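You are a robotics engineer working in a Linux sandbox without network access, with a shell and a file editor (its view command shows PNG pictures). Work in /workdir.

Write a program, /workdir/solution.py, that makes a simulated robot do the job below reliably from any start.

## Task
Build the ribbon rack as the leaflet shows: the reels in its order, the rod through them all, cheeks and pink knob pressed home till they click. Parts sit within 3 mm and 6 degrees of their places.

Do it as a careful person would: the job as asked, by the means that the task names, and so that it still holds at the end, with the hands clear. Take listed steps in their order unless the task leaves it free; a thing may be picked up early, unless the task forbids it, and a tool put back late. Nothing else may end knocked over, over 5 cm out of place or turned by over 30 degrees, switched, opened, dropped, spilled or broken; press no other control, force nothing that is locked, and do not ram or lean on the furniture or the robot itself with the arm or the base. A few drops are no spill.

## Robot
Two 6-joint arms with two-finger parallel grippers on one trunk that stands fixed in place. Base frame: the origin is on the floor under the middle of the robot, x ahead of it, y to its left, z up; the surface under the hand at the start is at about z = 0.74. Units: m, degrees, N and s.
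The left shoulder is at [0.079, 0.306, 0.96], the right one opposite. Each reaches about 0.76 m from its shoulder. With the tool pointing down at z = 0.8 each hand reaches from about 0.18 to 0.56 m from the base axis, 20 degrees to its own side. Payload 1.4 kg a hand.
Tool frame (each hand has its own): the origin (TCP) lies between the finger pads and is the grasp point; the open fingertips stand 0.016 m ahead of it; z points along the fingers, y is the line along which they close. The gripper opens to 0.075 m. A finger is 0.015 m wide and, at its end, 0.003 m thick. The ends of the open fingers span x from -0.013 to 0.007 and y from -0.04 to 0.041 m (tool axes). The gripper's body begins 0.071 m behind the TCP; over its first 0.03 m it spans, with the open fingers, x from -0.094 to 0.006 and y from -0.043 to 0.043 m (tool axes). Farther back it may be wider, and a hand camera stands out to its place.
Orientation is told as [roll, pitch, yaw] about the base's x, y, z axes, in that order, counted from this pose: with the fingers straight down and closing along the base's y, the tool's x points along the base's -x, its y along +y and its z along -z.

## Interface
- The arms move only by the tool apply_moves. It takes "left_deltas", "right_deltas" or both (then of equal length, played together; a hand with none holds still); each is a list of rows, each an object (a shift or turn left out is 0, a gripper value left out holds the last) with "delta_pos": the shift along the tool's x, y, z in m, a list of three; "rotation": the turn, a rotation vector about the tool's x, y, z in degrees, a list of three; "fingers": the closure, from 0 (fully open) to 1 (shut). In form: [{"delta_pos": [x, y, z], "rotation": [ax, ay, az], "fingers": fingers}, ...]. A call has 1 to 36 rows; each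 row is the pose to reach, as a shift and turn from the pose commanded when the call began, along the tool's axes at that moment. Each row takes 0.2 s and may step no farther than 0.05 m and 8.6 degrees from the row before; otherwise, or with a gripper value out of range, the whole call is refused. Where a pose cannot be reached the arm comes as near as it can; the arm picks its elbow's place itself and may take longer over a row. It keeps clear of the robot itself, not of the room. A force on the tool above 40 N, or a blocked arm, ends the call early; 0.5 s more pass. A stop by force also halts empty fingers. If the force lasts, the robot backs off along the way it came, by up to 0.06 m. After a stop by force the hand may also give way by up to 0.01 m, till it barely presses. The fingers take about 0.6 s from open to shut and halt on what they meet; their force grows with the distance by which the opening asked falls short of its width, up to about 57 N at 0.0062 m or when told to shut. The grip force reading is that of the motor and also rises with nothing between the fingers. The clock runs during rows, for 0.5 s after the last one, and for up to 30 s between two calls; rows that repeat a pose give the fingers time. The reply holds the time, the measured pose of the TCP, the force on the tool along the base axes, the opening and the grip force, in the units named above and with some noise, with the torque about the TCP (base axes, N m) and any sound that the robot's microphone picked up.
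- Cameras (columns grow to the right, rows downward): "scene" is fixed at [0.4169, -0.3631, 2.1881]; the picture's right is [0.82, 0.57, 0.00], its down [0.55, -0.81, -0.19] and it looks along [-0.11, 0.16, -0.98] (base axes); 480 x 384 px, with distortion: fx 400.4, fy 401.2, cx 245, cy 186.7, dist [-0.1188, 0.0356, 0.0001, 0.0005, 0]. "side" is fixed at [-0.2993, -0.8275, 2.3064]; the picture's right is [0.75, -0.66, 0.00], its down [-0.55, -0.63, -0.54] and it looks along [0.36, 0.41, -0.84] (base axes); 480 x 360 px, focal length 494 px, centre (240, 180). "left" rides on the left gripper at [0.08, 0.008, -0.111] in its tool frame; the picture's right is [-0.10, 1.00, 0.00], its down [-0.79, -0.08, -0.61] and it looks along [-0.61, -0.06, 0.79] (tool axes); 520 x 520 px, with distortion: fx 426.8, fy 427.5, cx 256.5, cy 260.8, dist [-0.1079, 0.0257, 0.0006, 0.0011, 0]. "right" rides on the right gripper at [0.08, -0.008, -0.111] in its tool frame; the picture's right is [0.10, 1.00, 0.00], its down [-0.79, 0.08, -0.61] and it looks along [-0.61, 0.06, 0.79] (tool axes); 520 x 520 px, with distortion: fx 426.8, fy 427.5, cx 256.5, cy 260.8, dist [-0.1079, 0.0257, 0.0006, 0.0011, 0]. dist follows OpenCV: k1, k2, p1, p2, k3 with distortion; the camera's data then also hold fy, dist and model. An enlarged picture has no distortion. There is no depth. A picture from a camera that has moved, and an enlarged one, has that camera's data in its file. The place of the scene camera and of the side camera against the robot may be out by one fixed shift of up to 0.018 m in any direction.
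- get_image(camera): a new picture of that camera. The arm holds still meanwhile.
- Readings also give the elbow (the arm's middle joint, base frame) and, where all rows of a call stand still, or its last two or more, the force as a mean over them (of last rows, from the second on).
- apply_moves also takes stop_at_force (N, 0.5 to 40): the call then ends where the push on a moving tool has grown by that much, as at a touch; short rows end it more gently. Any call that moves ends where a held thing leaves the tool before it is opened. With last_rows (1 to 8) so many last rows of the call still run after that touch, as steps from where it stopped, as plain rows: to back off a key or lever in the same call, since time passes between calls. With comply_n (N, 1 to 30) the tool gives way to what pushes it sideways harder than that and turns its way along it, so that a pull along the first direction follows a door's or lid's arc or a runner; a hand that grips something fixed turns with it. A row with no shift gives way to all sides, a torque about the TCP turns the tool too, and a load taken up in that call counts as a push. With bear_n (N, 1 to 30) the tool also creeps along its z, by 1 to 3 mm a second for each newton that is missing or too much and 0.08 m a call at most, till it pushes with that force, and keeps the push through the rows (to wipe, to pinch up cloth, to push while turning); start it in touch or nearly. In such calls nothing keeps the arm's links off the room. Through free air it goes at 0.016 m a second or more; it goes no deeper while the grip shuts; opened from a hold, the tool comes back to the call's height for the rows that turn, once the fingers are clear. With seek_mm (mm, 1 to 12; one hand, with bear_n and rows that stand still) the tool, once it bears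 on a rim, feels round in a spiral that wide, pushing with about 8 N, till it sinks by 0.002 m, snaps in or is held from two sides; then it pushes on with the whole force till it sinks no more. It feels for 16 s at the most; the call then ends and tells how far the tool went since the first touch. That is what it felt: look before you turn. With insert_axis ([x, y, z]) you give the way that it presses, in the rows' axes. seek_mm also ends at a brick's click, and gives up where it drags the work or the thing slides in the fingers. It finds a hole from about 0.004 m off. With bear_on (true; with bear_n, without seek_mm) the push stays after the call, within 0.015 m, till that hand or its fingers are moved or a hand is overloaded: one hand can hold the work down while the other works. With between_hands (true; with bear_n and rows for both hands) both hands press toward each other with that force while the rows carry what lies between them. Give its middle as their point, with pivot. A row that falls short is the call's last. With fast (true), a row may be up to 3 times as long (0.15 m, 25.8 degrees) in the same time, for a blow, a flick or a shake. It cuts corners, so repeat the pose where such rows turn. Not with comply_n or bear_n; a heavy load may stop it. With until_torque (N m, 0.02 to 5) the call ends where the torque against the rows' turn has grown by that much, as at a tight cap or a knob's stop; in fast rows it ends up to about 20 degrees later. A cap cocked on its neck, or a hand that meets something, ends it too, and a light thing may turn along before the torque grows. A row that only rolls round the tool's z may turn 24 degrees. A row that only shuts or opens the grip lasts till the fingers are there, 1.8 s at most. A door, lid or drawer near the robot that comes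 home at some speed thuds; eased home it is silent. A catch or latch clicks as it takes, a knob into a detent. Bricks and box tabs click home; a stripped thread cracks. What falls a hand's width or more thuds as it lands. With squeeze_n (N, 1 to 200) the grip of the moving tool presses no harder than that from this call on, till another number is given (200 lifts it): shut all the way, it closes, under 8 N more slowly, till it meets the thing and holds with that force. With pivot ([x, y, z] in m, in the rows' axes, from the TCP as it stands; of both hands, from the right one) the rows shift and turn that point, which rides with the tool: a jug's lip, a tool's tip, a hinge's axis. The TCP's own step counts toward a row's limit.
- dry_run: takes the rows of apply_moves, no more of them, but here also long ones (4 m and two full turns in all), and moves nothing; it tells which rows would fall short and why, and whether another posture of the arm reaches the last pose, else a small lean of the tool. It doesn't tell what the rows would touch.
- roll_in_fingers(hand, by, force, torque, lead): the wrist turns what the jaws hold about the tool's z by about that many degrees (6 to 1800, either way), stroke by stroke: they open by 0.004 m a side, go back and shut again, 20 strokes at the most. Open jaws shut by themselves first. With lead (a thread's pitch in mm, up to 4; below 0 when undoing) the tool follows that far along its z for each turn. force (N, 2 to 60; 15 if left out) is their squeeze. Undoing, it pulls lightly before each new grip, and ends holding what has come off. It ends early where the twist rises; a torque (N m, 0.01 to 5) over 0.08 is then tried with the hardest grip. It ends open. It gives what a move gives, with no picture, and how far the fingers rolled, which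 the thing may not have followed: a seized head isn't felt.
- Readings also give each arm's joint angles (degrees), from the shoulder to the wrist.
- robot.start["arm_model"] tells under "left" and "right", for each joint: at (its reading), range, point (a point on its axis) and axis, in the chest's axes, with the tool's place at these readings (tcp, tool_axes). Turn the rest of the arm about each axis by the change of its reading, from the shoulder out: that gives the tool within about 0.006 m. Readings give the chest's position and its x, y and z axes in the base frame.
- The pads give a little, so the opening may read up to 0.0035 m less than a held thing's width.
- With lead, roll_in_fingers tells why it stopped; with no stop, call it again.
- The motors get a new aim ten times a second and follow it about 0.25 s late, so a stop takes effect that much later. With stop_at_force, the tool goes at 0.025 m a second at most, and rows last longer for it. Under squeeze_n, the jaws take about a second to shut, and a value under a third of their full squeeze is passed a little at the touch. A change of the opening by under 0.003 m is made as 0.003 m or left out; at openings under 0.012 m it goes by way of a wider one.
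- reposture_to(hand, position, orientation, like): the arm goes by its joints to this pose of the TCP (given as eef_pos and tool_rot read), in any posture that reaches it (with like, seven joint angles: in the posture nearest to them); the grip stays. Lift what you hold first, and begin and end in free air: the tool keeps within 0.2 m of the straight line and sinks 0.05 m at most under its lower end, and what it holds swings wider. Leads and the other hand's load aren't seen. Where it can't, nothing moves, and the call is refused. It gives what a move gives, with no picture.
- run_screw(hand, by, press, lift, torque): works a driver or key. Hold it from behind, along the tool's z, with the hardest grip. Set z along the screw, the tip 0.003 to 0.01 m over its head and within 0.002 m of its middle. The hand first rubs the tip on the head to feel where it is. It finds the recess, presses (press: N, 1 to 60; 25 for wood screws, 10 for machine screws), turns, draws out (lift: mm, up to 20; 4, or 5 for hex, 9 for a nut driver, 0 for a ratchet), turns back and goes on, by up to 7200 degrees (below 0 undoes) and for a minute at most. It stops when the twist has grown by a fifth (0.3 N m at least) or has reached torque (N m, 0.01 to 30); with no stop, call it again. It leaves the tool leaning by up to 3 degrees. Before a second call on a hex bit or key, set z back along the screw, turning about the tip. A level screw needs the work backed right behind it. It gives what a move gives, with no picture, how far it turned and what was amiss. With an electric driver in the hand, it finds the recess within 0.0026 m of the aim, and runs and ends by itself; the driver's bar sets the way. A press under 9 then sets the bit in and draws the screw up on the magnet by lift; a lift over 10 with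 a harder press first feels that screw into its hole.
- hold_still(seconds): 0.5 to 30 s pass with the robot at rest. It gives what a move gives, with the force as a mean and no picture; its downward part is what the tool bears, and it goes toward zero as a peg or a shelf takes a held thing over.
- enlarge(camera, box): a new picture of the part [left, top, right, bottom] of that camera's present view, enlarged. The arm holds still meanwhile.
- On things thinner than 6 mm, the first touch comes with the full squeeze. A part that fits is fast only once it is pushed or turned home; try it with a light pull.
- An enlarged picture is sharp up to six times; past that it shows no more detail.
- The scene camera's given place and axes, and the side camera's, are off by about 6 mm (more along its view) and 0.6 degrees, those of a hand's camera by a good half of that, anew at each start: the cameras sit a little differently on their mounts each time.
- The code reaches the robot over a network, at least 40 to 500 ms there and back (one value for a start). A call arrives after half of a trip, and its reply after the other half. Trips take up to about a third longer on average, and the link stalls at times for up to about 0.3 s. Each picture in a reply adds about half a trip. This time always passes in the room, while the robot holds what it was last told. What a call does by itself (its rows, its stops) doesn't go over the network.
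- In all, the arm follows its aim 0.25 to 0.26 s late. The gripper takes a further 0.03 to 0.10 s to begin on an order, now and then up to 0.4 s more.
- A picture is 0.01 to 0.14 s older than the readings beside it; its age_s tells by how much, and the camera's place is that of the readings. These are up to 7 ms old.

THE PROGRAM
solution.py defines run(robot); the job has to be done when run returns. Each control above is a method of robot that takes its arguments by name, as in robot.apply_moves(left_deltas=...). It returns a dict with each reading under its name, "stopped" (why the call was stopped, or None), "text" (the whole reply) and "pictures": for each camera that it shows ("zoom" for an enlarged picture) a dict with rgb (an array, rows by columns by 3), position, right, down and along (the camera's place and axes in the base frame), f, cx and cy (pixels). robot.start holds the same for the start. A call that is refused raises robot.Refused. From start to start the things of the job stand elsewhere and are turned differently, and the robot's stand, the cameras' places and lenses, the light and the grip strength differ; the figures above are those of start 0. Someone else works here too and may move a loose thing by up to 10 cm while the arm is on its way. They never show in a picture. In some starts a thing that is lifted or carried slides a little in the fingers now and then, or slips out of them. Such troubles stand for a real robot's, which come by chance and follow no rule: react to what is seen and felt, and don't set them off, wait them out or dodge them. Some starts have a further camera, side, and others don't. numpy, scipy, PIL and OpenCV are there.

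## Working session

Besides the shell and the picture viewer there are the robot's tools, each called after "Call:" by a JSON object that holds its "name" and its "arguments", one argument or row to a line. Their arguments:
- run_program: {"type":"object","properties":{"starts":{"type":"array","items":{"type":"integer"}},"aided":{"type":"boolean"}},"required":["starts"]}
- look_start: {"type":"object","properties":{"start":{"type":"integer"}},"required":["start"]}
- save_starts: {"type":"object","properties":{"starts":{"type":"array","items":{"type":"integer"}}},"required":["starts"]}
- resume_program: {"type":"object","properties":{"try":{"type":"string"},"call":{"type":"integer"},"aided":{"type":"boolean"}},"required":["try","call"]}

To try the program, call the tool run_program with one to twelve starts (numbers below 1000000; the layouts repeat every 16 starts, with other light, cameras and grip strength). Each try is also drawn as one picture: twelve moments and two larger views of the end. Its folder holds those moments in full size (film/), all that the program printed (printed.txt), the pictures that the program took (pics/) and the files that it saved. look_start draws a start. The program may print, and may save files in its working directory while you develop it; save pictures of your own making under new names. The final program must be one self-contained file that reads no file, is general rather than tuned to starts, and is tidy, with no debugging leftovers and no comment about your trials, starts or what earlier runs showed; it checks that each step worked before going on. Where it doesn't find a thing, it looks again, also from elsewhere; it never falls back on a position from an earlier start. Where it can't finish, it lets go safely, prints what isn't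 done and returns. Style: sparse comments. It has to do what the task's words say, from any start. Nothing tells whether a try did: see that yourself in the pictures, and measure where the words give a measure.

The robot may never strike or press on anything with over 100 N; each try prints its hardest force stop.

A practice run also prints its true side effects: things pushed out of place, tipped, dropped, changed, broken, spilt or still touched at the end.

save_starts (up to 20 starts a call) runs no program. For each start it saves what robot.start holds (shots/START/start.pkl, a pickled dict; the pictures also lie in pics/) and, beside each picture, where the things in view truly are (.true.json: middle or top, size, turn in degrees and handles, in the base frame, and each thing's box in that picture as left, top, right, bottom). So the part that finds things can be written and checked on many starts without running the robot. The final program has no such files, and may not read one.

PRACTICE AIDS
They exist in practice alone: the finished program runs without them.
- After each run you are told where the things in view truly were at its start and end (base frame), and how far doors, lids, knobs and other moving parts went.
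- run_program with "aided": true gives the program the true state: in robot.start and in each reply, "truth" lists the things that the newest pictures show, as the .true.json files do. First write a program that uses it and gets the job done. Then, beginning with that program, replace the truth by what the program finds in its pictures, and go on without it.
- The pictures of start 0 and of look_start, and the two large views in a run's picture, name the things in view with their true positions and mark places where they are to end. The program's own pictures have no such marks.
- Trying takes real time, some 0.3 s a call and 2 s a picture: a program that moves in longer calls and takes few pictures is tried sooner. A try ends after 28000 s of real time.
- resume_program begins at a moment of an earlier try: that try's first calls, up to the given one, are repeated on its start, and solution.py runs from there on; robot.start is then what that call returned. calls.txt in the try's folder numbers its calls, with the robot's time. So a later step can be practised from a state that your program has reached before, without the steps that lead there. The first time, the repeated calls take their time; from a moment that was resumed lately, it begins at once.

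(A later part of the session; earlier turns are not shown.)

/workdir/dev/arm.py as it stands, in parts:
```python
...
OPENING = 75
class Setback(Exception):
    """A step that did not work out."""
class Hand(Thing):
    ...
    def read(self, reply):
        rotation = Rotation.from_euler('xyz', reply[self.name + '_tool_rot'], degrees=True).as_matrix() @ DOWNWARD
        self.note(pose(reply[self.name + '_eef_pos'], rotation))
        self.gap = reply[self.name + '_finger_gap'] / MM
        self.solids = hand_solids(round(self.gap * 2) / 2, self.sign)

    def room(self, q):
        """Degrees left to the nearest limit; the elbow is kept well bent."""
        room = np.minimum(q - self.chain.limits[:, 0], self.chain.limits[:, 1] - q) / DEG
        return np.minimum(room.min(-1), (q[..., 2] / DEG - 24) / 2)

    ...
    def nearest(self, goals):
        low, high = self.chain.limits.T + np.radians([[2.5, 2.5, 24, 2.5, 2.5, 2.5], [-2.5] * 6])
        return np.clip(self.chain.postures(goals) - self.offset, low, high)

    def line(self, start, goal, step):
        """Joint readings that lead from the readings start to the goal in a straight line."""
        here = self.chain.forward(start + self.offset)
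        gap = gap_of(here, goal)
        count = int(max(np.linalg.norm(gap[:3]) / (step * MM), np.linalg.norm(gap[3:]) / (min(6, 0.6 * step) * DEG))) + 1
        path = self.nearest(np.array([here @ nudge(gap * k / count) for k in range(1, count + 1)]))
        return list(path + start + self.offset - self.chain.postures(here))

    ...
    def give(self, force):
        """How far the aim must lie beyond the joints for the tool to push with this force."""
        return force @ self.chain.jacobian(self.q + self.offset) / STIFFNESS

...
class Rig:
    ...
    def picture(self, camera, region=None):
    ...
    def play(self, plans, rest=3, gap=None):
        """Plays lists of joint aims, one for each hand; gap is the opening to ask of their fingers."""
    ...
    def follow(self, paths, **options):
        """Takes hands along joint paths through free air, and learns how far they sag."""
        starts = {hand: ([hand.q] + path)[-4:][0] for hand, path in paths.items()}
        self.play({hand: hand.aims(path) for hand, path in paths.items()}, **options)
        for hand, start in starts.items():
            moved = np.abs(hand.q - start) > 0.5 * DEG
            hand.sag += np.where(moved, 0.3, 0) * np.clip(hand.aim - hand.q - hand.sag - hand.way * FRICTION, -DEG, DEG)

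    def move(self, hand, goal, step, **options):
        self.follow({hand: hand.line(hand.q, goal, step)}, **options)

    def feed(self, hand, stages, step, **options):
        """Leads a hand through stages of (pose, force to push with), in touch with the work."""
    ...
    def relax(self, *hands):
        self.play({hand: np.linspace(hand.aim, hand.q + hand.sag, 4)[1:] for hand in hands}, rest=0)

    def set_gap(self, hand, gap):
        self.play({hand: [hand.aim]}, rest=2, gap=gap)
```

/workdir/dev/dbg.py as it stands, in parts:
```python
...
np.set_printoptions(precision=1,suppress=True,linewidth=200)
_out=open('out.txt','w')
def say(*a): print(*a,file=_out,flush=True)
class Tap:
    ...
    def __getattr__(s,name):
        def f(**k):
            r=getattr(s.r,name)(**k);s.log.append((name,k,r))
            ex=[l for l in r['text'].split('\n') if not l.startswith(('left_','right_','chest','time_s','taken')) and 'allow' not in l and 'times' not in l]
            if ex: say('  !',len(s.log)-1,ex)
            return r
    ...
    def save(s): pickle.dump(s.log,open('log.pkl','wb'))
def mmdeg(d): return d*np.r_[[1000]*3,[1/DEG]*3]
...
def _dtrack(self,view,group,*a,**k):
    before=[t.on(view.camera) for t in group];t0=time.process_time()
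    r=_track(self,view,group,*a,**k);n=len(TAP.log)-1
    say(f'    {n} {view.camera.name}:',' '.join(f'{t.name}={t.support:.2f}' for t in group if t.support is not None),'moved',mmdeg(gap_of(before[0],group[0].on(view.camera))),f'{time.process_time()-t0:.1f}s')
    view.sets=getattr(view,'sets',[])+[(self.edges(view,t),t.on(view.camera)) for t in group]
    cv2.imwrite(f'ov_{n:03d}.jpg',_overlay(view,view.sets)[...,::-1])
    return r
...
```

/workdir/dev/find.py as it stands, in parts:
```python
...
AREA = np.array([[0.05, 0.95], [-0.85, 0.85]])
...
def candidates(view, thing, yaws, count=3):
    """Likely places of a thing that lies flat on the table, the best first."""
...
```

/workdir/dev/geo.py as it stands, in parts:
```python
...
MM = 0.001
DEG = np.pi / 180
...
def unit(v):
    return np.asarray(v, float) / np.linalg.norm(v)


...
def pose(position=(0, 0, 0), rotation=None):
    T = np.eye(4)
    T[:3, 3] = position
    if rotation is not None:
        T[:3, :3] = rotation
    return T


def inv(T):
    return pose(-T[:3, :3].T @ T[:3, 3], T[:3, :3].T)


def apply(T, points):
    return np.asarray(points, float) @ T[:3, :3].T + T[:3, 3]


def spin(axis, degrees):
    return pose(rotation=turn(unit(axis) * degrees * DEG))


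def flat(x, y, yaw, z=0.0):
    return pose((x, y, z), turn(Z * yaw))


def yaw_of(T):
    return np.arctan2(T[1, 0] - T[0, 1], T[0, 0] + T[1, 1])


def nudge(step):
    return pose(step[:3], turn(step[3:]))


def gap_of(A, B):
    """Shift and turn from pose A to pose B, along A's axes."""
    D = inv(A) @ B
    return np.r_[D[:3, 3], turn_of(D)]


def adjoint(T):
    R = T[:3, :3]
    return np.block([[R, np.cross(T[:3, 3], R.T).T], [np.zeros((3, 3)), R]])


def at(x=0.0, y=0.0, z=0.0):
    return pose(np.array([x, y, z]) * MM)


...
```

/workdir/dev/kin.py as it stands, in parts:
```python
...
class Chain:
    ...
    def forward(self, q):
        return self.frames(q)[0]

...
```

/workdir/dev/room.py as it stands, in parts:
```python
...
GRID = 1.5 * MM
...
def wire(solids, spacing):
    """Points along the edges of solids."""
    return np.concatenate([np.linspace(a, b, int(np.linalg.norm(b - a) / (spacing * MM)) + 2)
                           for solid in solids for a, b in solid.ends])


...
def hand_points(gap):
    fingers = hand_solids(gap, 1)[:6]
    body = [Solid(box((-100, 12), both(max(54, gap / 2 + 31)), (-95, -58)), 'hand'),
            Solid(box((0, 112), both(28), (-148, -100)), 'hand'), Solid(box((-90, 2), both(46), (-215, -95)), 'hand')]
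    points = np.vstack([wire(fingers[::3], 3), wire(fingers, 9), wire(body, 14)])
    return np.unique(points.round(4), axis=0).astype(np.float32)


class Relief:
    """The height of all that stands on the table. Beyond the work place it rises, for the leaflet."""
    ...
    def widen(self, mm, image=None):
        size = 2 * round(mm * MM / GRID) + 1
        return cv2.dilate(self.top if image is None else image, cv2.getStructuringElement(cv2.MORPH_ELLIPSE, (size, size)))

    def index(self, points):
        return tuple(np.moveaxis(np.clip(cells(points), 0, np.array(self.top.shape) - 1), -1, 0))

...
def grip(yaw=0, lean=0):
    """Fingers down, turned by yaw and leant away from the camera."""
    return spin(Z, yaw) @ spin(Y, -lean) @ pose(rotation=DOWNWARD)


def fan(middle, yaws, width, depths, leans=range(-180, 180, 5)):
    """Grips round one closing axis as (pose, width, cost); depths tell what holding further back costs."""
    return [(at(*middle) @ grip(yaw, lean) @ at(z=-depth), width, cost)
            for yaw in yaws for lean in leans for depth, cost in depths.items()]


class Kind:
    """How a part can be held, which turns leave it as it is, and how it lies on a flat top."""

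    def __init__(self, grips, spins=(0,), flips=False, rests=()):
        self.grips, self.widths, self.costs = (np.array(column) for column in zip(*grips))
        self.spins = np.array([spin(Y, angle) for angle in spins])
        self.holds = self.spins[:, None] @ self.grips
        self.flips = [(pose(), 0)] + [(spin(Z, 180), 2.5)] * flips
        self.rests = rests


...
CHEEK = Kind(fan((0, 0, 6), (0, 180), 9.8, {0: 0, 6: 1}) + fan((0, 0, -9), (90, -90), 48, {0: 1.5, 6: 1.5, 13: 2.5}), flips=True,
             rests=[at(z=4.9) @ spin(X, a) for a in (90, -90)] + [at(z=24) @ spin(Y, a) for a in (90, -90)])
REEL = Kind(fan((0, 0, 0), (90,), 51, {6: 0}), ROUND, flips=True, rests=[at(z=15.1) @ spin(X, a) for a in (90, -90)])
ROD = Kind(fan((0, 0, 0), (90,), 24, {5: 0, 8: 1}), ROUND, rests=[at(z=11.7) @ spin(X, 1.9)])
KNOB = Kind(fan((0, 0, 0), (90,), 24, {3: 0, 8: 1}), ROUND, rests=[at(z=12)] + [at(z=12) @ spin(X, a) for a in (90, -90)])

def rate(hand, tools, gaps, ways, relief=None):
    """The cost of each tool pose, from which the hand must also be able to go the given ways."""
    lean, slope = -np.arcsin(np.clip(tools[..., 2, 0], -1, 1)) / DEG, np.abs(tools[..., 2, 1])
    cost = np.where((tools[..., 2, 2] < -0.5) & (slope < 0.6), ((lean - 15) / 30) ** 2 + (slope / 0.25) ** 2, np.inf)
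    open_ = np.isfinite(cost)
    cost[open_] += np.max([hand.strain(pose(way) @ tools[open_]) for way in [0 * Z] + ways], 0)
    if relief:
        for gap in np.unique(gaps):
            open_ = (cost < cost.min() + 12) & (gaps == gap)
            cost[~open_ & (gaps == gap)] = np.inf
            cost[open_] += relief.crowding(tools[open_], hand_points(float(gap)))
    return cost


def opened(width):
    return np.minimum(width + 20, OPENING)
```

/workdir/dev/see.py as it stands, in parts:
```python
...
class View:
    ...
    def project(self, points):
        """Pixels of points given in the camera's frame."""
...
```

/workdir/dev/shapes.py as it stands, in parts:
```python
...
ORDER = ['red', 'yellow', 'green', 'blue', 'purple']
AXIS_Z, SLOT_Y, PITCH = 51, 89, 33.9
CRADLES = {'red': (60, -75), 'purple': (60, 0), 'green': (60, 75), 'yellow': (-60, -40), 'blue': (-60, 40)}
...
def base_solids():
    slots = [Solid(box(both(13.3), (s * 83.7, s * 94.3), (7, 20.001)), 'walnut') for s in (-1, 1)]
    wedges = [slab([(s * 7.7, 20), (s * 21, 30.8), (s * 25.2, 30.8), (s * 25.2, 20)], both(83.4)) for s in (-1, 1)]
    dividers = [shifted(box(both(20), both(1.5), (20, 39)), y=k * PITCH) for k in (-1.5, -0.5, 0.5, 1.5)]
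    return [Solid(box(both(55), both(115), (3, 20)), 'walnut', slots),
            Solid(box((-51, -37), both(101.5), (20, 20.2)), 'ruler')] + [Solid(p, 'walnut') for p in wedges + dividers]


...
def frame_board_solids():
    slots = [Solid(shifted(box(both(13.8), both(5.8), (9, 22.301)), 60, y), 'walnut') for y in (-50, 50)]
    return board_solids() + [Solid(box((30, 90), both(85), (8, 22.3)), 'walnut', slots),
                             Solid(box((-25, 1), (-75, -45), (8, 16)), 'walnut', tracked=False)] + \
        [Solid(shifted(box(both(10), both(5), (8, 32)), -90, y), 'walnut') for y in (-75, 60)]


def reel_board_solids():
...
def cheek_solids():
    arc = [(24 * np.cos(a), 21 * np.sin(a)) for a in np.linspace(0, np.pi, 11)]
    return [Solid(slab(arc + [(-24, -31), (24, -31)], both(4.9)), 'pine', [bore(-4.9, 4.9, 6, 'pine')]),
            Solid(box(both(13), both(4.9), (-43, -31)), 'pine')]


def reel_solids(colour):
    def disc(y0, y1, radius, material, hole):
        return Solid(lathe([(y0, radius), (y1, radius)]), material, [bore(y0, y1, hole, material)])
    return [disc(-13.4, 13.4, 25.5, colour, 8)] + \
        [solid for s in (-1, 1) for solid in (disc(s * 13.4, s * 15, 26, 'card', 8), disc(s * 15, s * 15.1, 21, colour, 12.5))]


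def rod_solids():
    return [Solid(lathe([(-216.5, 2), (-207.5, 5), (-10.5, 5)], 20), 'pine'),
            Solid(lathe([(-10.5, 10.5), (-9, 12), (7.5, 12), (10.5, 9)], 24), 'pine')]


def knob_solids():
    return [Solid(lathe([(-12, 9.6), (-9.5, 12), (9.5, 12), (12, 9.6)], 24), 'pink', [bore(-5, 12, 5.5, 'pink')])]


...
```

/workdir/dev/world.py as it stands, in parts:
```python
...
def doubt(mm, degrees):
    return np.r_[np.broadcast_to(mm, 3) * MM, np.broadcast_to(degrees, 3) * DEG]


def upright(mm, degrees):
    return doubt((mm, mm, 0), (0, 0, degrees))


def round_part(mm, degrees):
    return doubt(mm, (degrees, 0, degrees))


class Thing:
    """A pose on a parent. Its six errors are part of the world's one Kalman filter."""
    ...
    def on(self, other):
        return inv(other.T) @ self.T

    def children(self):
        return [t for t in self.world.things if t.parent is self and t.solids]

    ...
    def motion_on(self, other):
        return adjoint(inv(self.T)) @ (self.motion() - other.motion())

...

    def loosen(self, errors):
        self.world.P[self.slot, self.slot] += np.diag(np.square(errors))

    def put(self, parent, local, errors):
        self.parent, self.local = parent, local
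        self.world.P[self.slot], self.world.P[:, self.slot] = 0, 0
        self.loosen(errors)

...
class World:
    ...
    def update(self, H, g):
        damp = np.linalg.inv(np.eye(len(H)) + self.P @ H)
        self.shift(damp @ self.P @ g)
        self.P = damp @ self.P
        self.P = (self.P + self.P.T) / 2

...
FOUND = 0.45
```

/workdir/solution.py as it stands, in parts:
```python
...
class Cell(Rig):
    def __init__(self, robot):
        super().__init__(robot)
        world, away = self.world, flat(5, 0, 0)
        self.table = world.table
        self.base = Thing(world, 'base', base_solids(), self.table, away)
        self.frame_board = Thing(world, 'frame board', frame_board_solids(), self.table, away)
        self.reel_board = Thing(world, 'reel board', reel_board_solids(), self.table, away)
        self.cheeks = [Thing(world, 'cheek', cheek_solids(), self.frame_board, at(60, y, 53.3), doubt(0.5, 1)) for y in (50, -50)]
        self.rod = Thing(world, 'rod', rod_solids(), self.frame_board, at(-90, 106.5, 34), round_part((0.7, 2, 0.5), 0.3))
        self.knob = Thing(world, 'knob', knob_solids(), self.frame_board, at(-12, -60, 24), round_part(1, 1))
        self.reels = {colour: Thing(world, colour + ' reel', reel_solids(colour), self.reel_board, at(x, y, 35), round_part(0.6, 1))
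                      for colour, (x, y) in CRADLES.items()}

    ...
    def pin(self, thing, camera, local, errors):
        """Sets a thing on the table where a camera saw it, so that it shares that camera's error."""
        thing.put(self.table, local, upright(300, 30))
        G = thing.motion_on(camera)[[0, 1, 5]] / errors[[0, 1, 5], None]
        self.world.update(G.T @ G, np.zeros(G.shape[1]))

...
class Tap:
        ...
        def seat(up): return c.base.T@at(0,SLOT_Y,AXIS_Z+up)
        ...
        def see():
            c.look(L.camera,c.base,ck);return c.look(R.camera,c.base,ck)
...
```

```bash
cd /workdir/dev; python3 - <<'EOF'
s=open('room.py').read()
s=s.replace('''            open_ = (cost < cost.min() + 12) & (gaps == gap)
            cost[~open_ & (gaps == gap)] = np.inf
''','''            open_ = np.isfinite(cost) & (gaps == gap)
''').replace('open_','able')
open('room.py','w').write(s)
s=open('world.py').read()
s=s.replace('''    def loosen(self, errors):
        self.world.P[self.slot, self.slot] += np.diag(np.square(errors))
''','''    def loosen(self, errors, in_parent=False):
        root = (adjoint(inv(self.local)) if in_parent else np.eye(6)) * errors
        self.world.P[self.slot, self.slot] += root @ root.T
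''')
open('world.py','w').write(s)
EOF
cat > cell.py <<'EOF'


# ---------------------------------------------------------------- the work place

LIFT = 0.07 * Z
CARRY = 0.085


def raised(T, mm):
    return at(z=mm) @ T


def poised(tool, mm):
    """A tool pose drawn back upward, in the plane of the fingers."""
    return pose(unit(Z - tool[:3, 1] * tool[2, 1]) * mm * MM) @ tool


def miss(goal, T):
    return np.linalg.norm(goal[:3, 3] - T[:3, 3]) / MM


class Part(Thing):
    """seat is the part's place on the base, and entry the way from there to where it is set on, in mm."""

    def __init__(self, name, solids, parent, local, errors, kind, seat, entry=(0, 0, 0)):
        super().__init__(parent.world, name, solids, parent, local, errors)
        self.kind, self.seat, self.entry = kind, seat, np.array(entry) * MM
        self.points = wire(solids, 8)
        self.fitted = False


class Cell(Rig):
    def __init__(self, robot):
        super().__init__(robot)
        world, away = self.world, flat(5, 0, 0)
        self.table = world.table
        self.base = Thing(world, 'base', base_solids(), self.table, away)
        frame = Thing(world, 'frame board', frame_board_solids(), self.table, away)
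        reels = Thing(world, 'reel board', reel_board_solids(), self.table, away)
        self.boards = [frame, reels]
        self.cheeks = [Part(name + ' cheek', cheek_solids(), frame, at(60, side * 50, 53.3), doubt(0.5, 1), CHEEK,
                            at(0, side * SLOT_Y, AXIS_Z)) for name, side in (('right', -1), ('left', 1))]
        self.reels = [Part(colour + ' reel', reel_solids(colour), reels, at(*CRADLES[colour], 35), round_part(0.6, 1), REEL,
                           at(0, (2 - k) * PITCH, 47.3)) for k, colour in enumerate(ORDER)]
        self.rod = Part('rod', rod_solids(), frame, at(-90, 106.5, 34), round_part((0.7, 2, 0.5), 0.3), ROD,
                        at(0, 104.5, AXIS_Z), (0, 240, 0))
        self.knob = Part('knob', knob_solids(), frame, at(-12, -60, 24), round_part(1, 1), KNOB,
                         at(0, -107, AXIS_Z), (0, -35, 0))
        self.parts = self.cheeks + self.reels + [self.rod, self.knob]
        self.outline = np.zeros((0, 2))

    # Looking

    def region(self, view, centre, radius):
        seen = apply(inv(view.camera.T), centre)
        half = min(radius * MM * view.f[0] / seen[2], view.height / 2 - 1) * np.array([view.width / view.height, 1])
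        middle = np.clip(view.project(seen), half, np.array([view.width, view.height]) - half)
        return np.r_[middle - half, middle + half]

    def track(self, view, thing):
        self.world.track(view, [thing] + ([] if thing in self.hands else thing.children()))
        return (thing.support or 0) > FOUND

    def look(self, hand, *things):
        """Checks and corrects things, and what the hand holds, with the hand's camera."""
        view = self.picture(hand.camera)
        for thing in things:
            group = thing if thing.parent is self.table else thing.parent
            self.track(view, group)
            if (thing.support or 0) < FOUND:
                raise Setback(f'the {thing.name} is not where it was')
        if hand.held:
            hand.held.loosen(doubt((1, 0.2, 1), (0.3, 1.5, 0.3)), in_parent=True)
            if not self.track(view, hand.held):
                hand.held.loosen(doubt((6, 0.5, 6), (1, 12, 1)), in_parent=True)
                if not self.track(view, hand.held):
                    raise Setback(f'the {hand.held.name} does not sit in the fingers')
        return view

    def pin(self, thing, camera, local, errors):
        """Sets a thing on the table where a camera saw it, so that it shares that camera's error."""
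        thing.put(self.table, local, upright(300, 30))
        G = thing.motion_on(camera)[[0, 1, 5]] / errors[[0, 1, 5], None]
        self.world.update(G.T @ G, np.zeros(G.shape[1]))

    def survey(self):
        self.park(*self.hands)
        scene = self.fixed[0]
        view = self.picture(scene)
        for thing in [self.base] + self.boards:
            self.pin(thing, scene, candidates(view, thing, np.arange(-45, 46, 6))[0][1], upright(5, 3))
            self.track(view, thing)
            self.track(self.picture(scene, self.region(view, thing.T[:3, 3], 190)), thing)
            self.outline = np.vstack([self.outline, apply(thing.T, thing.solids[0].points)[:, :2]])
        for hand in self.hands:
            self.track(self.picture(hand.camera), hand)

    # Going about

    def relief(self, *without):
        things = [self.base] + self.boards + self.parts
        return Relief(self.table.T[2, 3], [t for t in things if t not in without and t.parent not in self.hands], self.outline)

    def aloft(self, hand, tool):
        """The tool pose raised till the hand and its load pass over everything."""
        points = hand_points(float(OPENING))
        if hand.held:
            points = np.vstack([points, apply(hand.held.local, hand.held.points)])
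        return pose(Z * max(0, self.table.T[2, 3] + CARRY - apply(tool, points)[:, 2].min())) @ tool

    def journey(self, hand, goal):
        """A joint path up, across at a safe height, and down to the goal."""
        path = hand.line(hand.q, self.aloft(hand, hand.T), 16)
        end = hand.nearest(self.aloft(hand, goal))
        count = int(max(np.abs(end - path[-1]).max() / (6 * DEG), miss(goal, hand.T) / 30)) + 1
        for q in np.linspace(path[-1], end, count + 1)[1:]:
            path.append(hand.nearest(self.aloft(hand, hand.chain.forward(q + hand.offset))))
        return path + hand.line(path[-1], goal, 16)

    def park(self, *hands):
        goals = {hand: pose((0.25, hand.sign * 0.55, 0.95)) @ grip(hand.sign * 30) for hand in hands}
        paths = {hand: self.journey(hand, goal) for hand, goal in goals.items() if miss(goal, hand.T) > 40}
        if paths:
            self.follow(paths, rest=2)

    def travel(self, hand, goal, alone=True, **options):
        if alone:
            self.park(*(other for other in self.hands if other is not hand))
        self.follow({hand: self.journey(hand, goal)}, **options)

    # Choosing grips

    def holds(self, hand, part, place, ways, relief=None):
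        """For each of the part's grips: the cost of holding it so at a place, and the best spin for that."""
        cost = rate(hand, place @ part.kind.holds, opened(part.kind.widths), ways, relief)
        return cost.min(0), cost.argmin(0)

    def seat_costs(self, hand, part, base, relief=None):
        ways = [LIFT + base[:3, :3] @ part.entry]
        return part.kind.seating + np.min([self.holds(hand, part, base @ part.seat @ flip, ways, relief)[0] + extra
                                           for flip, extra in part.kind.flips], 0)

    def turned(self, hand, part, place, ways, flips):
        """The turn of the held part that leaves it the same at this place and suits the hand best."""
        turns = np.array([flip @ turn for flip, _ in flips for turn in part.kind.spins])
        cost = rate(hand, place @ turns @ inv(part.local), opened(np.full(len(turns), round(hand.gap))), ways, self.relief())
        cost += np.repeat([extra for _, extra in flips], len(part.kind.spins))
        if np.isinf(cost.min()):
            raise Setback(f'the {part.name} cannot be set there in this grip')
        say('turned', cost.min(), cost.argmin())  #dbg
        return turns[cost.argmin()]

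    def spots(self, part, relief):
        """Some poses in which the part could be laid on a free, flat top."""
        random, spots = self.world.random, []
        high, low = relief.widen(12), -relief.widen(12, -relief.top)
        level = relief.within & (high - low < 1 * MM) & (high < self.table.T[2, 3] + 0.012)
        free = np.argwhere(level) * GRID + AREA[:, 0]
        for x, y in free[random.integers(len(free), size=4000)]:
            rest = part.kind.rests[random.integers(len(part.kind.rests))]
            spot = flat(x, y, random.uniform(-np.pi, np.pi), relief.top[relief.index(np.array([x, y]))]) @ rest
            if level[relief.index(apply(spot, part.points))].all():
                spots.append(spot)
        return spots[:500]

    def route(self, part, hands):
        """The hand and hold with which to take a part, and where to lay it first if that grip cannot seat it."""
        kind, relief = part.kind, self.relief(part)
        here = {hand: self.holds(hand, part, part.T, [LIFT], relief) for hand in self.hands}
        there = {hand: self.seat_costs(hand, part, self.base.T, relief) + kind.costs for hand in hands}

        def best(onward):
            costs = {hand: here[hand][0] + cost for hand, cost in onward.items()}
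            hand = min(costs, key=lambda hand: costs[hand].min())
            k = costs[hand].argmin()
            return costs[hand][k], hand, kind.holds[here[hand][1][k], k], kind.widths[k]

        def by_way_of(spot, relief=None):
            middle = {hand: self.holds(hand, part, spot, [LIFT], relief)[0] + kind.costs for hand in self.hands}
            onward = min(min((middle[hand] + there[hand]).min(), 30 + middle[hand].min()) for hand in hands)
            cost, *choice = best(middle)
            return cost + onward + 4 + miss(spot, part.T) / 300, *choice, spot

        options = [(*best(there), None)]
        if options[0][0] > 12:
            spots = sorted(self.spots(part, relief), key=lambda spot: by_way_of(spot)[0])
            options += [by_way_of(spot, relief) for spot in spots[:25]]
        cost, *choice = min(options, key=lambda option: option[0])
        say('route', part.name, round(options[0][0], 1), round(cost, 1), choice[0].name, tool_words(part.T @ choice[1]), choice[2], None if choice[3] is None else choice[3][:3, 3] * 1000)  #dbg
        if np.isinf(cost):
            raise Setback(f'no hand can take the {part.name}')
        return choice

    # Taking and laying

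    def grasp(self, hand, thing, hold, width, alone=True):
        self.travel(hand, poised(thing.T @ hold, 65), alone, gap=opened(width))
        self.look(hand, thing)
        self.move(hand, poised(thing.T @ hold, 28), 12)
        self.look(hand, thing)
        for _ in range(3):
            self.move(hand, thing.T @ hold, 7)
            if miss(thing.T @ hold, hand.T) < 2.5:
                break
        self.set_gap(hand, 0)
        say('grasped', thing.name, hand.gap, mmdeg(gap_of(thing.T @ hold, hand.T)))  #dbg
        if abs(hand.gap - width + 1) > 3.5:
            raise Setback(f'the fingers missed the {thing.name}')

    def take(self, hand, part, hold, width):
        self.grasp(hand, part, hold, width)
        if part.parent is not self.table:
            part.parent.loosen(upright(1.5, 0.7))
        local = inv(hand.T) @ part.T
        local[1, 3] = inv(hold)[1, 3]
        part.put(hand, local, np.zeros(6))
        part.loosen(doubt((1, 0.4, 1), 1), in_parent=True)
        hand.held = part
        self.move(hand, raised(hand.T, 18), 5, rest=0)

    def release(self, hand, parent=None, local=None):
        part, hand.held = hand.held, None
        self.relax(hand)
        self.set_gap(hand, opened(hand.gap - 4))
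        if part:
            part.put(parent, local, part.kind.slack)
        hand.loosen(np.full(6, 0.2 * DEG))
        self.move(hand, poised(hand.T, 40), 8)

    def lay(self, hand, part, spot):
        spot = spot @ self.turned(hand, part, spot, [LIFT], part.kind.flips[:1])
        below = min([self.base] + self.boards, key=lambda thing: miss(spot, thing.T))
        spot = inv(below.T) @ spot
        self.travel(hand, raised(below.T @ spot @ inv(part.local), 25))
        self.track(self.look(hand), below)
        self.move(hand, raised(below.T @ spot @ inv(part.local), 5), 7, rest=0)
        self.feed(hand, [(raised(below.T @ spot @ inv(part.local), -1.5), 0 * Z)], 2)
        self.release(hand, self.table, inv(self.table.T) @ below.T @ spot)
        part.loosen(part.kind.slack * 2)
        self.look(hand, part)
        say('laid', part.name, mmdeg(gap_of(below.T @ spot, part.T)))  #dbg

    def fetch(self, part, hands):
        """Gets a part into one of these hands, in a grip that can seat it."""
        for hand in hands:
            if hand.held is part:
                return hand
        for _ in range(4):
            hand, hold, width, spot = self.route(part, hands)
            self.take(hand, part, hold, width)
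            if spot is None:
                return hand
            self.lay(hand, part, spot)
        raise Setback(f'no grip on the {part.name} suits its place')
EOF
python3 - <<'EOF'
s=open('room.py').read()
s=s.replace("def __init__(self, grips, spins=(0,), flips=False, rests=()):","def __init__(self, grips, spins=(0,), flips=False, rests=()):")
s=s.replace("        self.rests = rests\n","        self.rests, self.seating = rests, 0\n        self.slack = round_part(1, 1.5) if len(spins) > 1 else doubt(1, 1.5)\n")
s=s.replace("KNOB = Kind","# The rod is set in only with its tip in the view of the hand's camera.\nROD.seating = np.where((ROD.grips[:, 1, 0] > 0) & (ROD.grips[:, 1, 2] < -0.4), 0, np.inf)\nKNOB = Kind")
open('room.py','w').write(s)
EOF
cat > job.py <<'EOF'


# ---------------------------------------------------------------- the job

DIVIDERS = [entry for k in (-1.5, -0.5, 0.5, 1.5) for entry in
            fan((0, k * PITCH, 29), (0, 180), 3, {11: abs(k) - 0.5}, range(-20, 50, 5))]


def tilted(point, about_x, about_y=0):
    return at(*point) @ spin(X, about_x) @ spin(Y, about_y) @ inv(at(*point))


class Job(Cell):
    def hands_for(self, part):
        return {self.rod: [self.left], self.knob: [self.right]}.get(part, self.hands)

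    def stations(self):
        """Free places to which the base can be drawn, its own first."""
        relief = self.relief(self.base, *self.base.children())
        free = relief.within & (relief.widen(9) < self.table.T[2, 3] + 2 * MM)
        foot = wire(self.base.solids[:1], 10)
        here = self.base.T
        goals = [flat(here[0, 3] + dx * MM, here[1, 3] + dy * MM, yaw * DEG, here[2, 3])
                 for dx in range(-175, 76, 25) for dy in range(-75, 76, 25) for yaw in range(-15, 16, 10 // 2)]
        return [here] + [goal for goal in goals if all(
            free[relief.index(apply(here @ nudge(gap_of(here, goal) * share), foot))].all() for share in (1, 0.75, 0.5))]

    def place_base(self):
        """Draws the base to where the hands reach all that is still to be fitted, unless it is there."""
        todo = [part for part in self.cheeks + self.reels[::4] + [self.rod, self.knob] if not part.fitted]
        picks = {(part, hand): np.minimum(self.holds(hand, part, part.T, [LIFT], self.relief(part))[0], 6) + part.kind.costs
                 for part in todo for hand in self.hands_for(part)}

        def cost(station):
            total = 0 if miss(station, self.base.T) < 1 else 2 + miss(station, self.base.T) / 50
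            for part in todo:
                total += min((self.seat_costs(hand, part, station) + picks[part, hand]).min() for hand in self.hands_for(part))
            return total

        stations = self.stations()
        costs = [cost(station) for station in stations]
        goal = stations[int(np.argmin(costs))]
        say('station', len(stations), round(costs[0], 1), round(min(costs), 1), self.base.T[:2, 3] * 1000, round(yaw_of(self.base.T) / DEG), goal[:2, 3] * 1000, round(yaw_of(goal) / DEG))  #dbg
        if goal is not stations[0]:
            self.draw_base(goal)

    def draw_base(self, goal):
        shift, relief = inv(self.base.T) @ goal, self.relief()
        handles = Kind(DIVIDERS)
        costs = {hand: handles.costs + rate(hand, self.base.T @ handles.grips, opened(handles.widths), [LIFT], relief)
                 + rate(hand, goal @ handles.grips, None, [LIFT]) for hand in self.hands}
        hand = min(costs, key=lambda hand: costs[hand].min())
        k = costs[hand].argmin()
        say('handle', hand.name, costs[hand][k], tool_words(self.base.T @ handles.grips[k]))  #dbg
        if np.isinf(costs[hand][k]):
            raise Setback('no hand can draw the base')
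        self.grasp(hand, self.base, handles.grips[k], handles.widths[k])
        hold, start = hand.on(self.base), self.base.T
        try:
            self.feed(hand, [(self.base.T @ shift @ hold, 0 * Z)], 8)
        finally:
            moved = hand.T @ inv(hold)
            self.base.local = flat(moved[0, 3], moved[1, 3], yaw_of(moved))
            self.base.loosen(upright(4, 3))
        self.release(hand)
        self.look(hand, self.base)
        say('drawn', mmdeg(gap_of(start @ shift, self.base.T)))  #dbg

    def bring(self, part, offset, alone=True):
        """Fetches a part and holds it at an offset from its seat. Returns the hand and its pose for any offset."""
        hand = self.fetch(part, self.hands_for(part))
        ways = [LIFT + self.base.T[:3, :3] @ part.entry]
        turn = self.turned(hand, part, self.base.T @ part.seat, ways, part.kind.flips)

        def tool(offset):
            return self.base.T @ part.seat @ offset @ turn @ inv(part.local)

        def error():
            return gap_of(part.seat, part.on(self.base) @ inv(turn)) / doubt(1, 1)

        self.travel(hand, tool(offset), alone)
        self.look(hand, self.base)
        return hand, tool, error

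    def touched(self, hand):
        """Looks again after the held part has met the base."""
        self.base.loosen(upright(3, 1.5))
        hand.loosen(np.full(6, 0.25 * DEG))
        self.look(hand, self.base)

    def along_base(self, *force):
        return self.base.T[:3, :3] @ force

    def fit_cheek(self, cheek):
        out = np.sign(cheek.seat[1, 3])

        def corner(x, y, z, tilt=1):
            """The tenon goes in by one corner, is led against two walls of the slot and then set upright."""
            return at(x, out * y, 12 + z) @ tilted((13, -out * 4.9, -43), out * 5 * tilt, 5 * tilt)

        hand, tool, error = self.bring(cheek, corner(-3.5, 5, 40))
        for _ in range(5):
            self.move(hand, tool(corner(-3.5, 4, 8)), 8)
            self.look(hand, self.base)
            say('  hover', error() - gap_of(pose(), corner(-3.5, 4, 8)) / doubt(1, 1))  #dbg
            self.feed(hand, [(tool(corner(-3.5, 2.5, 3)), 0 * Z), (tool(corner(-3.5, 2.5, -3)), 0 * Z),
                             (tool(corner(-3.5, -1.5, -3.5)), self.along_base(0, -2 * out, -1)),
                             (tool(corner(1.5, -1, -4)), self.along_base(2, -out, -1)),
                             (tool(corner(0.5, -0.5, -7, 0)), self.along_base(1, 0, -2)),
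                             (tool(pose()), -3 * Z)], 1.5)
            self.touched(hand)
            say('  fed', error())  #dbg
            if error()[2] < 5:
                if not TRIAL(): break  #dbg
                self.move(hand, raised(hand.T, 25), 4);self.touched(hand);continue  #dbg
                break
            self.move(hand, raised(hand.T, 10), 4, rest=0)
        else:
            raise Setback(f'the {cheek.name} does not enter its slot')
        clicks, seated = self.clicks, cheek.seat @ nudge(np.r_[0, 0, 0, 0, 0, np.pi * (cheek.on(self.base)[0, 0] < 0)])
        aim = hand.aim
        for force in (15, 21, 27):
            self.play({hand: np.linspace(hand.aim, aim + hand.give(-force * Z), 5)[1:]})
            if self.clicks > clicks:
                break
        self.release(hand, self.base, seated)
        self.look(hand, cheek)
        say('  pressed', force, self.clicks - clicks, mmdeg(gap_of(seated, cheek.local)))  #dbg
        if self.clicks == clicks:
            raise Setback(f'the {cheek.name} did not click')
        cheek.fitted = True

    def fit_reel(self, reel):
        """An end reel goes down along its cheek. The others go in aslant, by the rim away from the last reel."""
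        end = reel in self.reels[::4]
        side = 1 if reel is self.reels[0] else -1

        def rim(y, z):
            return at(0, side * y, z) @ tilted((0, side * 15, -26), 0 if end else -side * 3.5)

        start = -1.5 if end else 2
        hand, tool, error = self.bring(reel, rim(start, 64))
        for _ in range(5):
            self.move(hand, tool(rim(start, 25)), 8)
            self.look(hand, self.base)
            say('  hover', error() - gap_of(pose(), rim(start, 25)) / doubt(1, 1))  #dbg
            push = self.along_base(0, side, 0)
            entry = [(tool(rim(3, 22)), push), (tool(rim(3, 13)), push)] if end else \
                [(tool(rim(-2.5, 21)), 0 * Z), (tool(rim(-2.5, 14)), 0 * Z), (tool(rim(2, 13)), 2 * push)]
            self.feed(hand, entry + [(tool(rim(0.5, 7)), 0 * Z), (tool(at(z=-1)), -Z)], 1.8)
            self.touched(hand)
            say('  fed', error())  #dbg
            if error()[2] < 7:
                break
            self.move(hand, raised(hand.T, 8), 4, rest=0)
        else:
            raise Setback(f'the {reel.name} does not enter its bay')
        self.release(hand, self.base, reel.seat)
        self.look(hand, reel)
        say('  left', mmdeg(gap_of(reel.seat, reel.local)))  #dbg
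        reel.fitted = True

    def fit_rod(self, rod):
        hand, tool, error = self.bring(rod, at(0, 240, 12))
        tip = at(y=-216.5)
        for _ in range(4):
            self.move(hand, tool(at(0, 218, -0.5)), 6)
            self.look(hand, self.base)
            off = (rod.on(self.base) @ tip)[:3, 3] / MM - [0, 0, AXIS_Z - 0.5]
            say('  hover', error(), off)  #dbg
            if np.hypot(off[0], off[2]) < 2:
                break
        for out in (180, 140, 100, 60, 25, -1):
            before = self.base.T
            self.feed(hand, [(tool(at(0, out, -0.5)), 0 * Z)], 5)
            self.base.loosen(upright(5, 1))
            self.touched(hand)
            say('  fed', out, error(), 'base', mmdeg(gap_of(before, self.base.T))[[0, 1, 5]])  #dbg
        self.release(hand, self.base, rod.seat)
        self.look(hand, rod)
        say('  left', mmdeg(gap_of(rod.seat, rod.local)))  #dbg
        rod.fitted = True

    def fit_knob(self, knob):
        hand, tool, error = self.bring(knob, at(0, -38, 8))
        costs, spins = self.holds(self.left, self.rod, self.rod.T, [LIFT], self.relief(self.rod))
        k = (costs + ROD.costs + ROD.seating).argmin()
        self.grasp(self.left, self.rod, ROD.holds[spins[k], k], ROD.widths[k], alone=False)
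        self.base.loosen(upright(2, 1))
        for _ in range(4):
            self.move(hand, tool(at(y=-27)), 6)
            self.look(hand, self.base)
            say('  hover', error())  #dbg
            if np.hypot(*error()[[0, 2]]) < 1.8:
                break
        clicks = self.clicks
        self.feed(hand, [(tool(at(y=-2)), 0 * Z)], 2.5)
        self.touched(hand)
        say('  fed', error())  #dbg
        aims = {hand: hand.aim for hand in self.hands}
        for force in (5, 10, 15, 20, 25):
            self.play({hand: np.linspace(hand.aim, aims[hand] + hand.give(self.along_base(0, -hand.sign * force, 0)), 5)[1:]
                       for hand in self.hands})
            before = self.base.T;self.touched(hand);say('  force', force, error(), 'base', mmdeg(gap_of(before, self.base.T))[[0, 1, 5]])  #dbg
            if self.clicks > clicks:
                break
        self.relax(*self.hands)
        self.release(hand, self.base, knob.seat)
        self.release(self.left)
        self.look(hand, knob)
        say('  left', mmdeg(gap_of(knob.seat, knob.local)))  #dbg
        knob.fitted = self.clicks > clicks

    def build(self):
        self.survey()
        self.place_base()
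        for cheek in self.cheeks:
            self.fit_cheek(cheek)
        for reel in self.reels:
            self.fit_reel(reel)
        self.fit_rod(self.rod)
        self.fit_knob(self.knob)
        self.park(*self.hands)


def run(robot):
    Job(robot).build()
EOF
cat > mk.sh <<'EOF'
#!/bin/bash
# mk.sh [extra files]: debug build; mk.sh final: clean build
cd /workdir/dev; F="geo.py shapes.py see.py kin.py world.py find.py arm.py room.py cell.py job.py"
if [ "$1" = final ]; then cat $F | grep -v '#dbg$' > ../solution.py; else cat $F dbg.py "$@" > ../solution.py; fi
python3 -m py_compile ../solution.py
EOF
python3 - <<'EOF'
s=open('dbg.py').read()
s=s.replace("_out=open('out.txt','w')","import os\n_out=open(os.environ.get('OUT','out.txt'),'w')")
s=s.replace("def say(*a): print(*a,file=_out,flush=True)","def say(*a): print(f'[{len(TAP.log)-1}]',*[round(float(x),1) if isinstance(x,float) else x for x in a],file=_out,flush=True)")
s=s.replace("say('  !',len(s.log)-1,ex)","say('  !',ex)")
s=s.replace("say(f'    {n} {view.camera.name}:'","say(f'      ~{view.camera.name}:'")
s+='''
def tool_words(T): return f'yaw {np.degrees(np.arctan2(-T[0,1],T[1,1])):.0f} lean {-np.degrees(np.arcsin(T[2,0])):.0f} slope {np.degrees(np.arcsin(T[2,1])):.0f}'
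def TRIAL(): return False
_run=run
def run(robot):
    robot=Tap(robot)
    try: _run(robot)
    except Exception: say(traceback.format_exc(-4))
    finally: robot.save()
'''
open('dbg.py','w').write(s)
EOF
./mk.sh
cat > off.py <<'EOF'
# offline planner check on the true layouts
import os,sys,pickle,json,time
os.environ['OUT']='/dev/stdout'
exec(open('/workdir/solution.py').read())
def layout(s):
    t=json.load(open(f'/workdir/shots/{s}/pics/000_scene.true.json'))['things']+json.load(open(f'/workdir/shots/{s}/pics/000_side.true.json'))['things']
    T={x['name']:x for x in t}
    def F(n): return flat(*T[n]['centre'][:2],(T[n]['yaw']+90)*DEG)
    rod=T['rack rod'];fr=flat(*rod['centre'][:2],rod['yaw']*DEG)@pose((.091,-.0035,0))
    return F('ribbon rack base'),F('ribbon rack frame parts board') if 'ribbon rack frame parts board' in T else fr,F('ribbon rack reel parts board')
class Fake:
    Refused=Exception
    def __init__(s,n): s.start=pickle.load(open(f'/workdir/shots/{n}/start.pkl','rb'))
def make(s):
    j=Job(Tap(Fake(s)))
    for t,T in zip([j.base]+j.boards,layout(s)):
        t.local=T;j.outline=np.vstack([j.outline,apply(t.T,t.solids[0].points)[:,:2]])
    return j
if __name__=='__main__':
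  for s in map(int,sys.argv[1:]):
    j=make(s);print('== start',s,flush=True);t0=time.time()
    def draw(goal): j.base.local=inv(j.table.T)@goal
    j.draw_base=draw;j.place_base();t1=time.time()
    for p in j.parts:
        for _ in range(3):
            try: hand,hold,w,spot=j.route(p,j.hands_for(p))
            except Setback as e: print(e);break
            if spot is None: break
            p.parent,p.local=j.table,inv(j.table.T)@spot
        p.parent,p.local=j.base,p.seat
    print(round(t1-t0,1),round(time.time()-t1,1),flush=True)
EOF
python3 off.py 4 0 2>&1 | tail -40
```

```text
== start 4
[0] station 266 10.5 9.5 [385.   3.] -4 [385.   3.] 10
[0] route right cheek 0.4 0.4 left yaw 17 lean 25 slope 0 9.8 None
[0] route left cheek 0.0 0.0 left yaw 17 lean 15 slope 0 9.8 None
[0] route red reel 0.6 0.6 right yaw 92 lean 10 slope 0 51 None
[0] route yellow reel 0.2 0.2 right yaw 92 lean 10 slope 0 51 None
[0] route green reel 0.0 0.0 right yaw 92 lean 15 slope 0 51 None
[0] route blue reel 0.0 0.0 right yaw 92 lean 15 slope 0 51 None
[0] route purple reel 0.0 0.0 right yaw 92 lean 15 slope 0 51 None
[0] route rod inf 38.9 left yaw 107 lean 5 slope 0 24 [356. 242. 760.]
[0] route rod inf 39.6 left yaw -74 lean 7 slope 0 24 [419.  159.5 751.7]
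[0] route rod inf 39.3 left yaw 15 lean 7 slope 0 24 [420.5 174.5 751.7]
[0] route knob inf 10.5 left yaw -73 lean 10 slope 0 24 [242. 125. 752.]
[0] route knob 2.7 2.7 right yaw -38 lean 0 slope 0 24 None
3.2 5.6
== start 0
[0] station 239 11.4 10.4 [ 454. -146.] 0 [ 454. -146.] 10
[0] route right cheek 4.8 4.8 right yaw 78 lean 35 slope 0 48.0 None
[0] route left cheek 0.5 0.5 left yaw -12 lean 25 slope 0 9.8 None
[0] route red reel 1.0 1.0 right yaw -93 lean 5 slope 0 51 None
[0] route yellow reel 0.3 0.3 right yaw -93 lean 5 slope 0 51 None
[0] route green reel 0.0 0.0 right yaw 87 lean 15 slope 0 51 None
[0] route blue reel 0.0 0.0 right yaw -93 lean 15 slope 0 51 None
[0] route purple reel 0.0 0.0 right yaw -93 lean 15 slope 0 51 None
[0] route rod inf 38.5 left yaw 78 lean 5 slope 0 24 [416. 308. 760.]
[0] route rod inf 39.9 left yaw 69 lean 7 slope 0 24 [348.5 102.5 760. ]
[0] route rod inf 39.3 left yaw -100 lean 7 slope 0 24 [350. 116. 760.]
[0] route knob 5.4 5.4 right yaw 78 lean 35 slope 0 24 None
2.9 3.5
```

```bash
cd /workdir/dev; python3 - <<'EOF'
s=open('room.py').read()
s=s.replace("ROD = Kind(fan((0, 0, 0), (90,), 24, {5: 0, 8: 1})","ROD = Kind(fan((0, 5, 0), (90,), 24, {5: 0, 8: 1})")
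s=s.replace("KNOB = Kind(fan((0, 0, 0), (90,), 24, {3: 0, 8: 1})","KNOB = Kind(fan((0, -4, 0), (90,), 24, {3: 0, 8: 1})")
open('room.py','w').write(s)
EOF
./mk.sh; cat > t20.py <<'EOF'
from off import *
j=make(4)
for p in j.parts[:7]: p.parent,p.local=j.base,p.seat
for p,h in ((j.rod,j.left),(j.knob,j.right)):
    r=j.relief(p);a=j.seat_costs(h,p,j.base.T);b=j.seat_costs(h,p,j.base.T,r);c,sp=j.holds(h,p,j.base.T@p.seat,[LIFT])
    for k in np.flatnonzero(np.isfinite(a))[::2]: print(p.name,tool_words(p.kind.holds[sp[k],k]),round(a[k],1),round(b[k],1))
    p.parent,p.local=j.base,p.seat
EOF
python3 t20.py
```

```text
rod yaw -90 lean 25 slope 0 1.4 8.5
rod yaw -90 lean 30 slope 0 2.3 6.3
knob yaw 90 lean -45 slope 0 7.8 inf
knob yaw 90 lean -34 slope -30 5.3 inf
knob yaw 90 lean -33 slope -20 3.8 inf
knob yaw 90 lean -29 slope -10 2.7 inf
knob yaw 90 lean -25 slope -10 2.2 inf
knob yaw 90 lean -20 slope -10 1.4 inf
knob yaw 90 lean -15 slope 0 1.0 inf
knob yaw 90 lean -10 slope 0 0.7 inf
knob yaw 90 lean -5 slope 0 0.4 inf
knob yaw 90 lean -0 slope 0 0.2 inf
knob yaw 90 lean 5 slope 0 0.1 inf
knob yaw 90 lean 10 slope 0 0.0 inf
knob yaw 90 lean 15 slope 0 0.0 inf
knob yaw 90 lean 20 slope 0 0.0 4.0
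knob yaw 90 lean 25 slope 0 0.1 4.1
knob yaw 90 lean 30 slope 0 0.2 1.2
knob yaw 90 lean 35 slope 0 0.4 1.4
knob yaw 90 lean 40 slope 0 0.7 1.7
knob yaw 90 lean 45 slope 0 1.0 2.0
knob yaw 90 lean 50 slope 0 1.4 2.4
knob yaw 90 lean 55 slope 0 1.8 7.3
knob yaw 90 lean 60 slope 0 2.2 inf
knob yaw -90 lean -55 slope 0 6.0 inf
knob yaw -90 lean -50 slope 0 5.3 inf
knob yaw -90 lean -45 slope 0 4.6 inf
knob yaw -90 lean -40 slope 0 4.1 5.1
knob yaw -90 lean -35 slope 0 3.8 4.8
knob yaw -90 lean -30 slope 0 3.6 4.6
knob yaw -90 lean -25 slope 0 3.5 3.5
knob yaw -90 lean -20 slope -10 3.5 3.5
knob yaw -90 lean -15 slope -10 3.7 3.7
knob yaw -90 lean -9 slope -20 4.5 4.5
knob yaw -90 lean -5 slope -20 4.7 4.7
```

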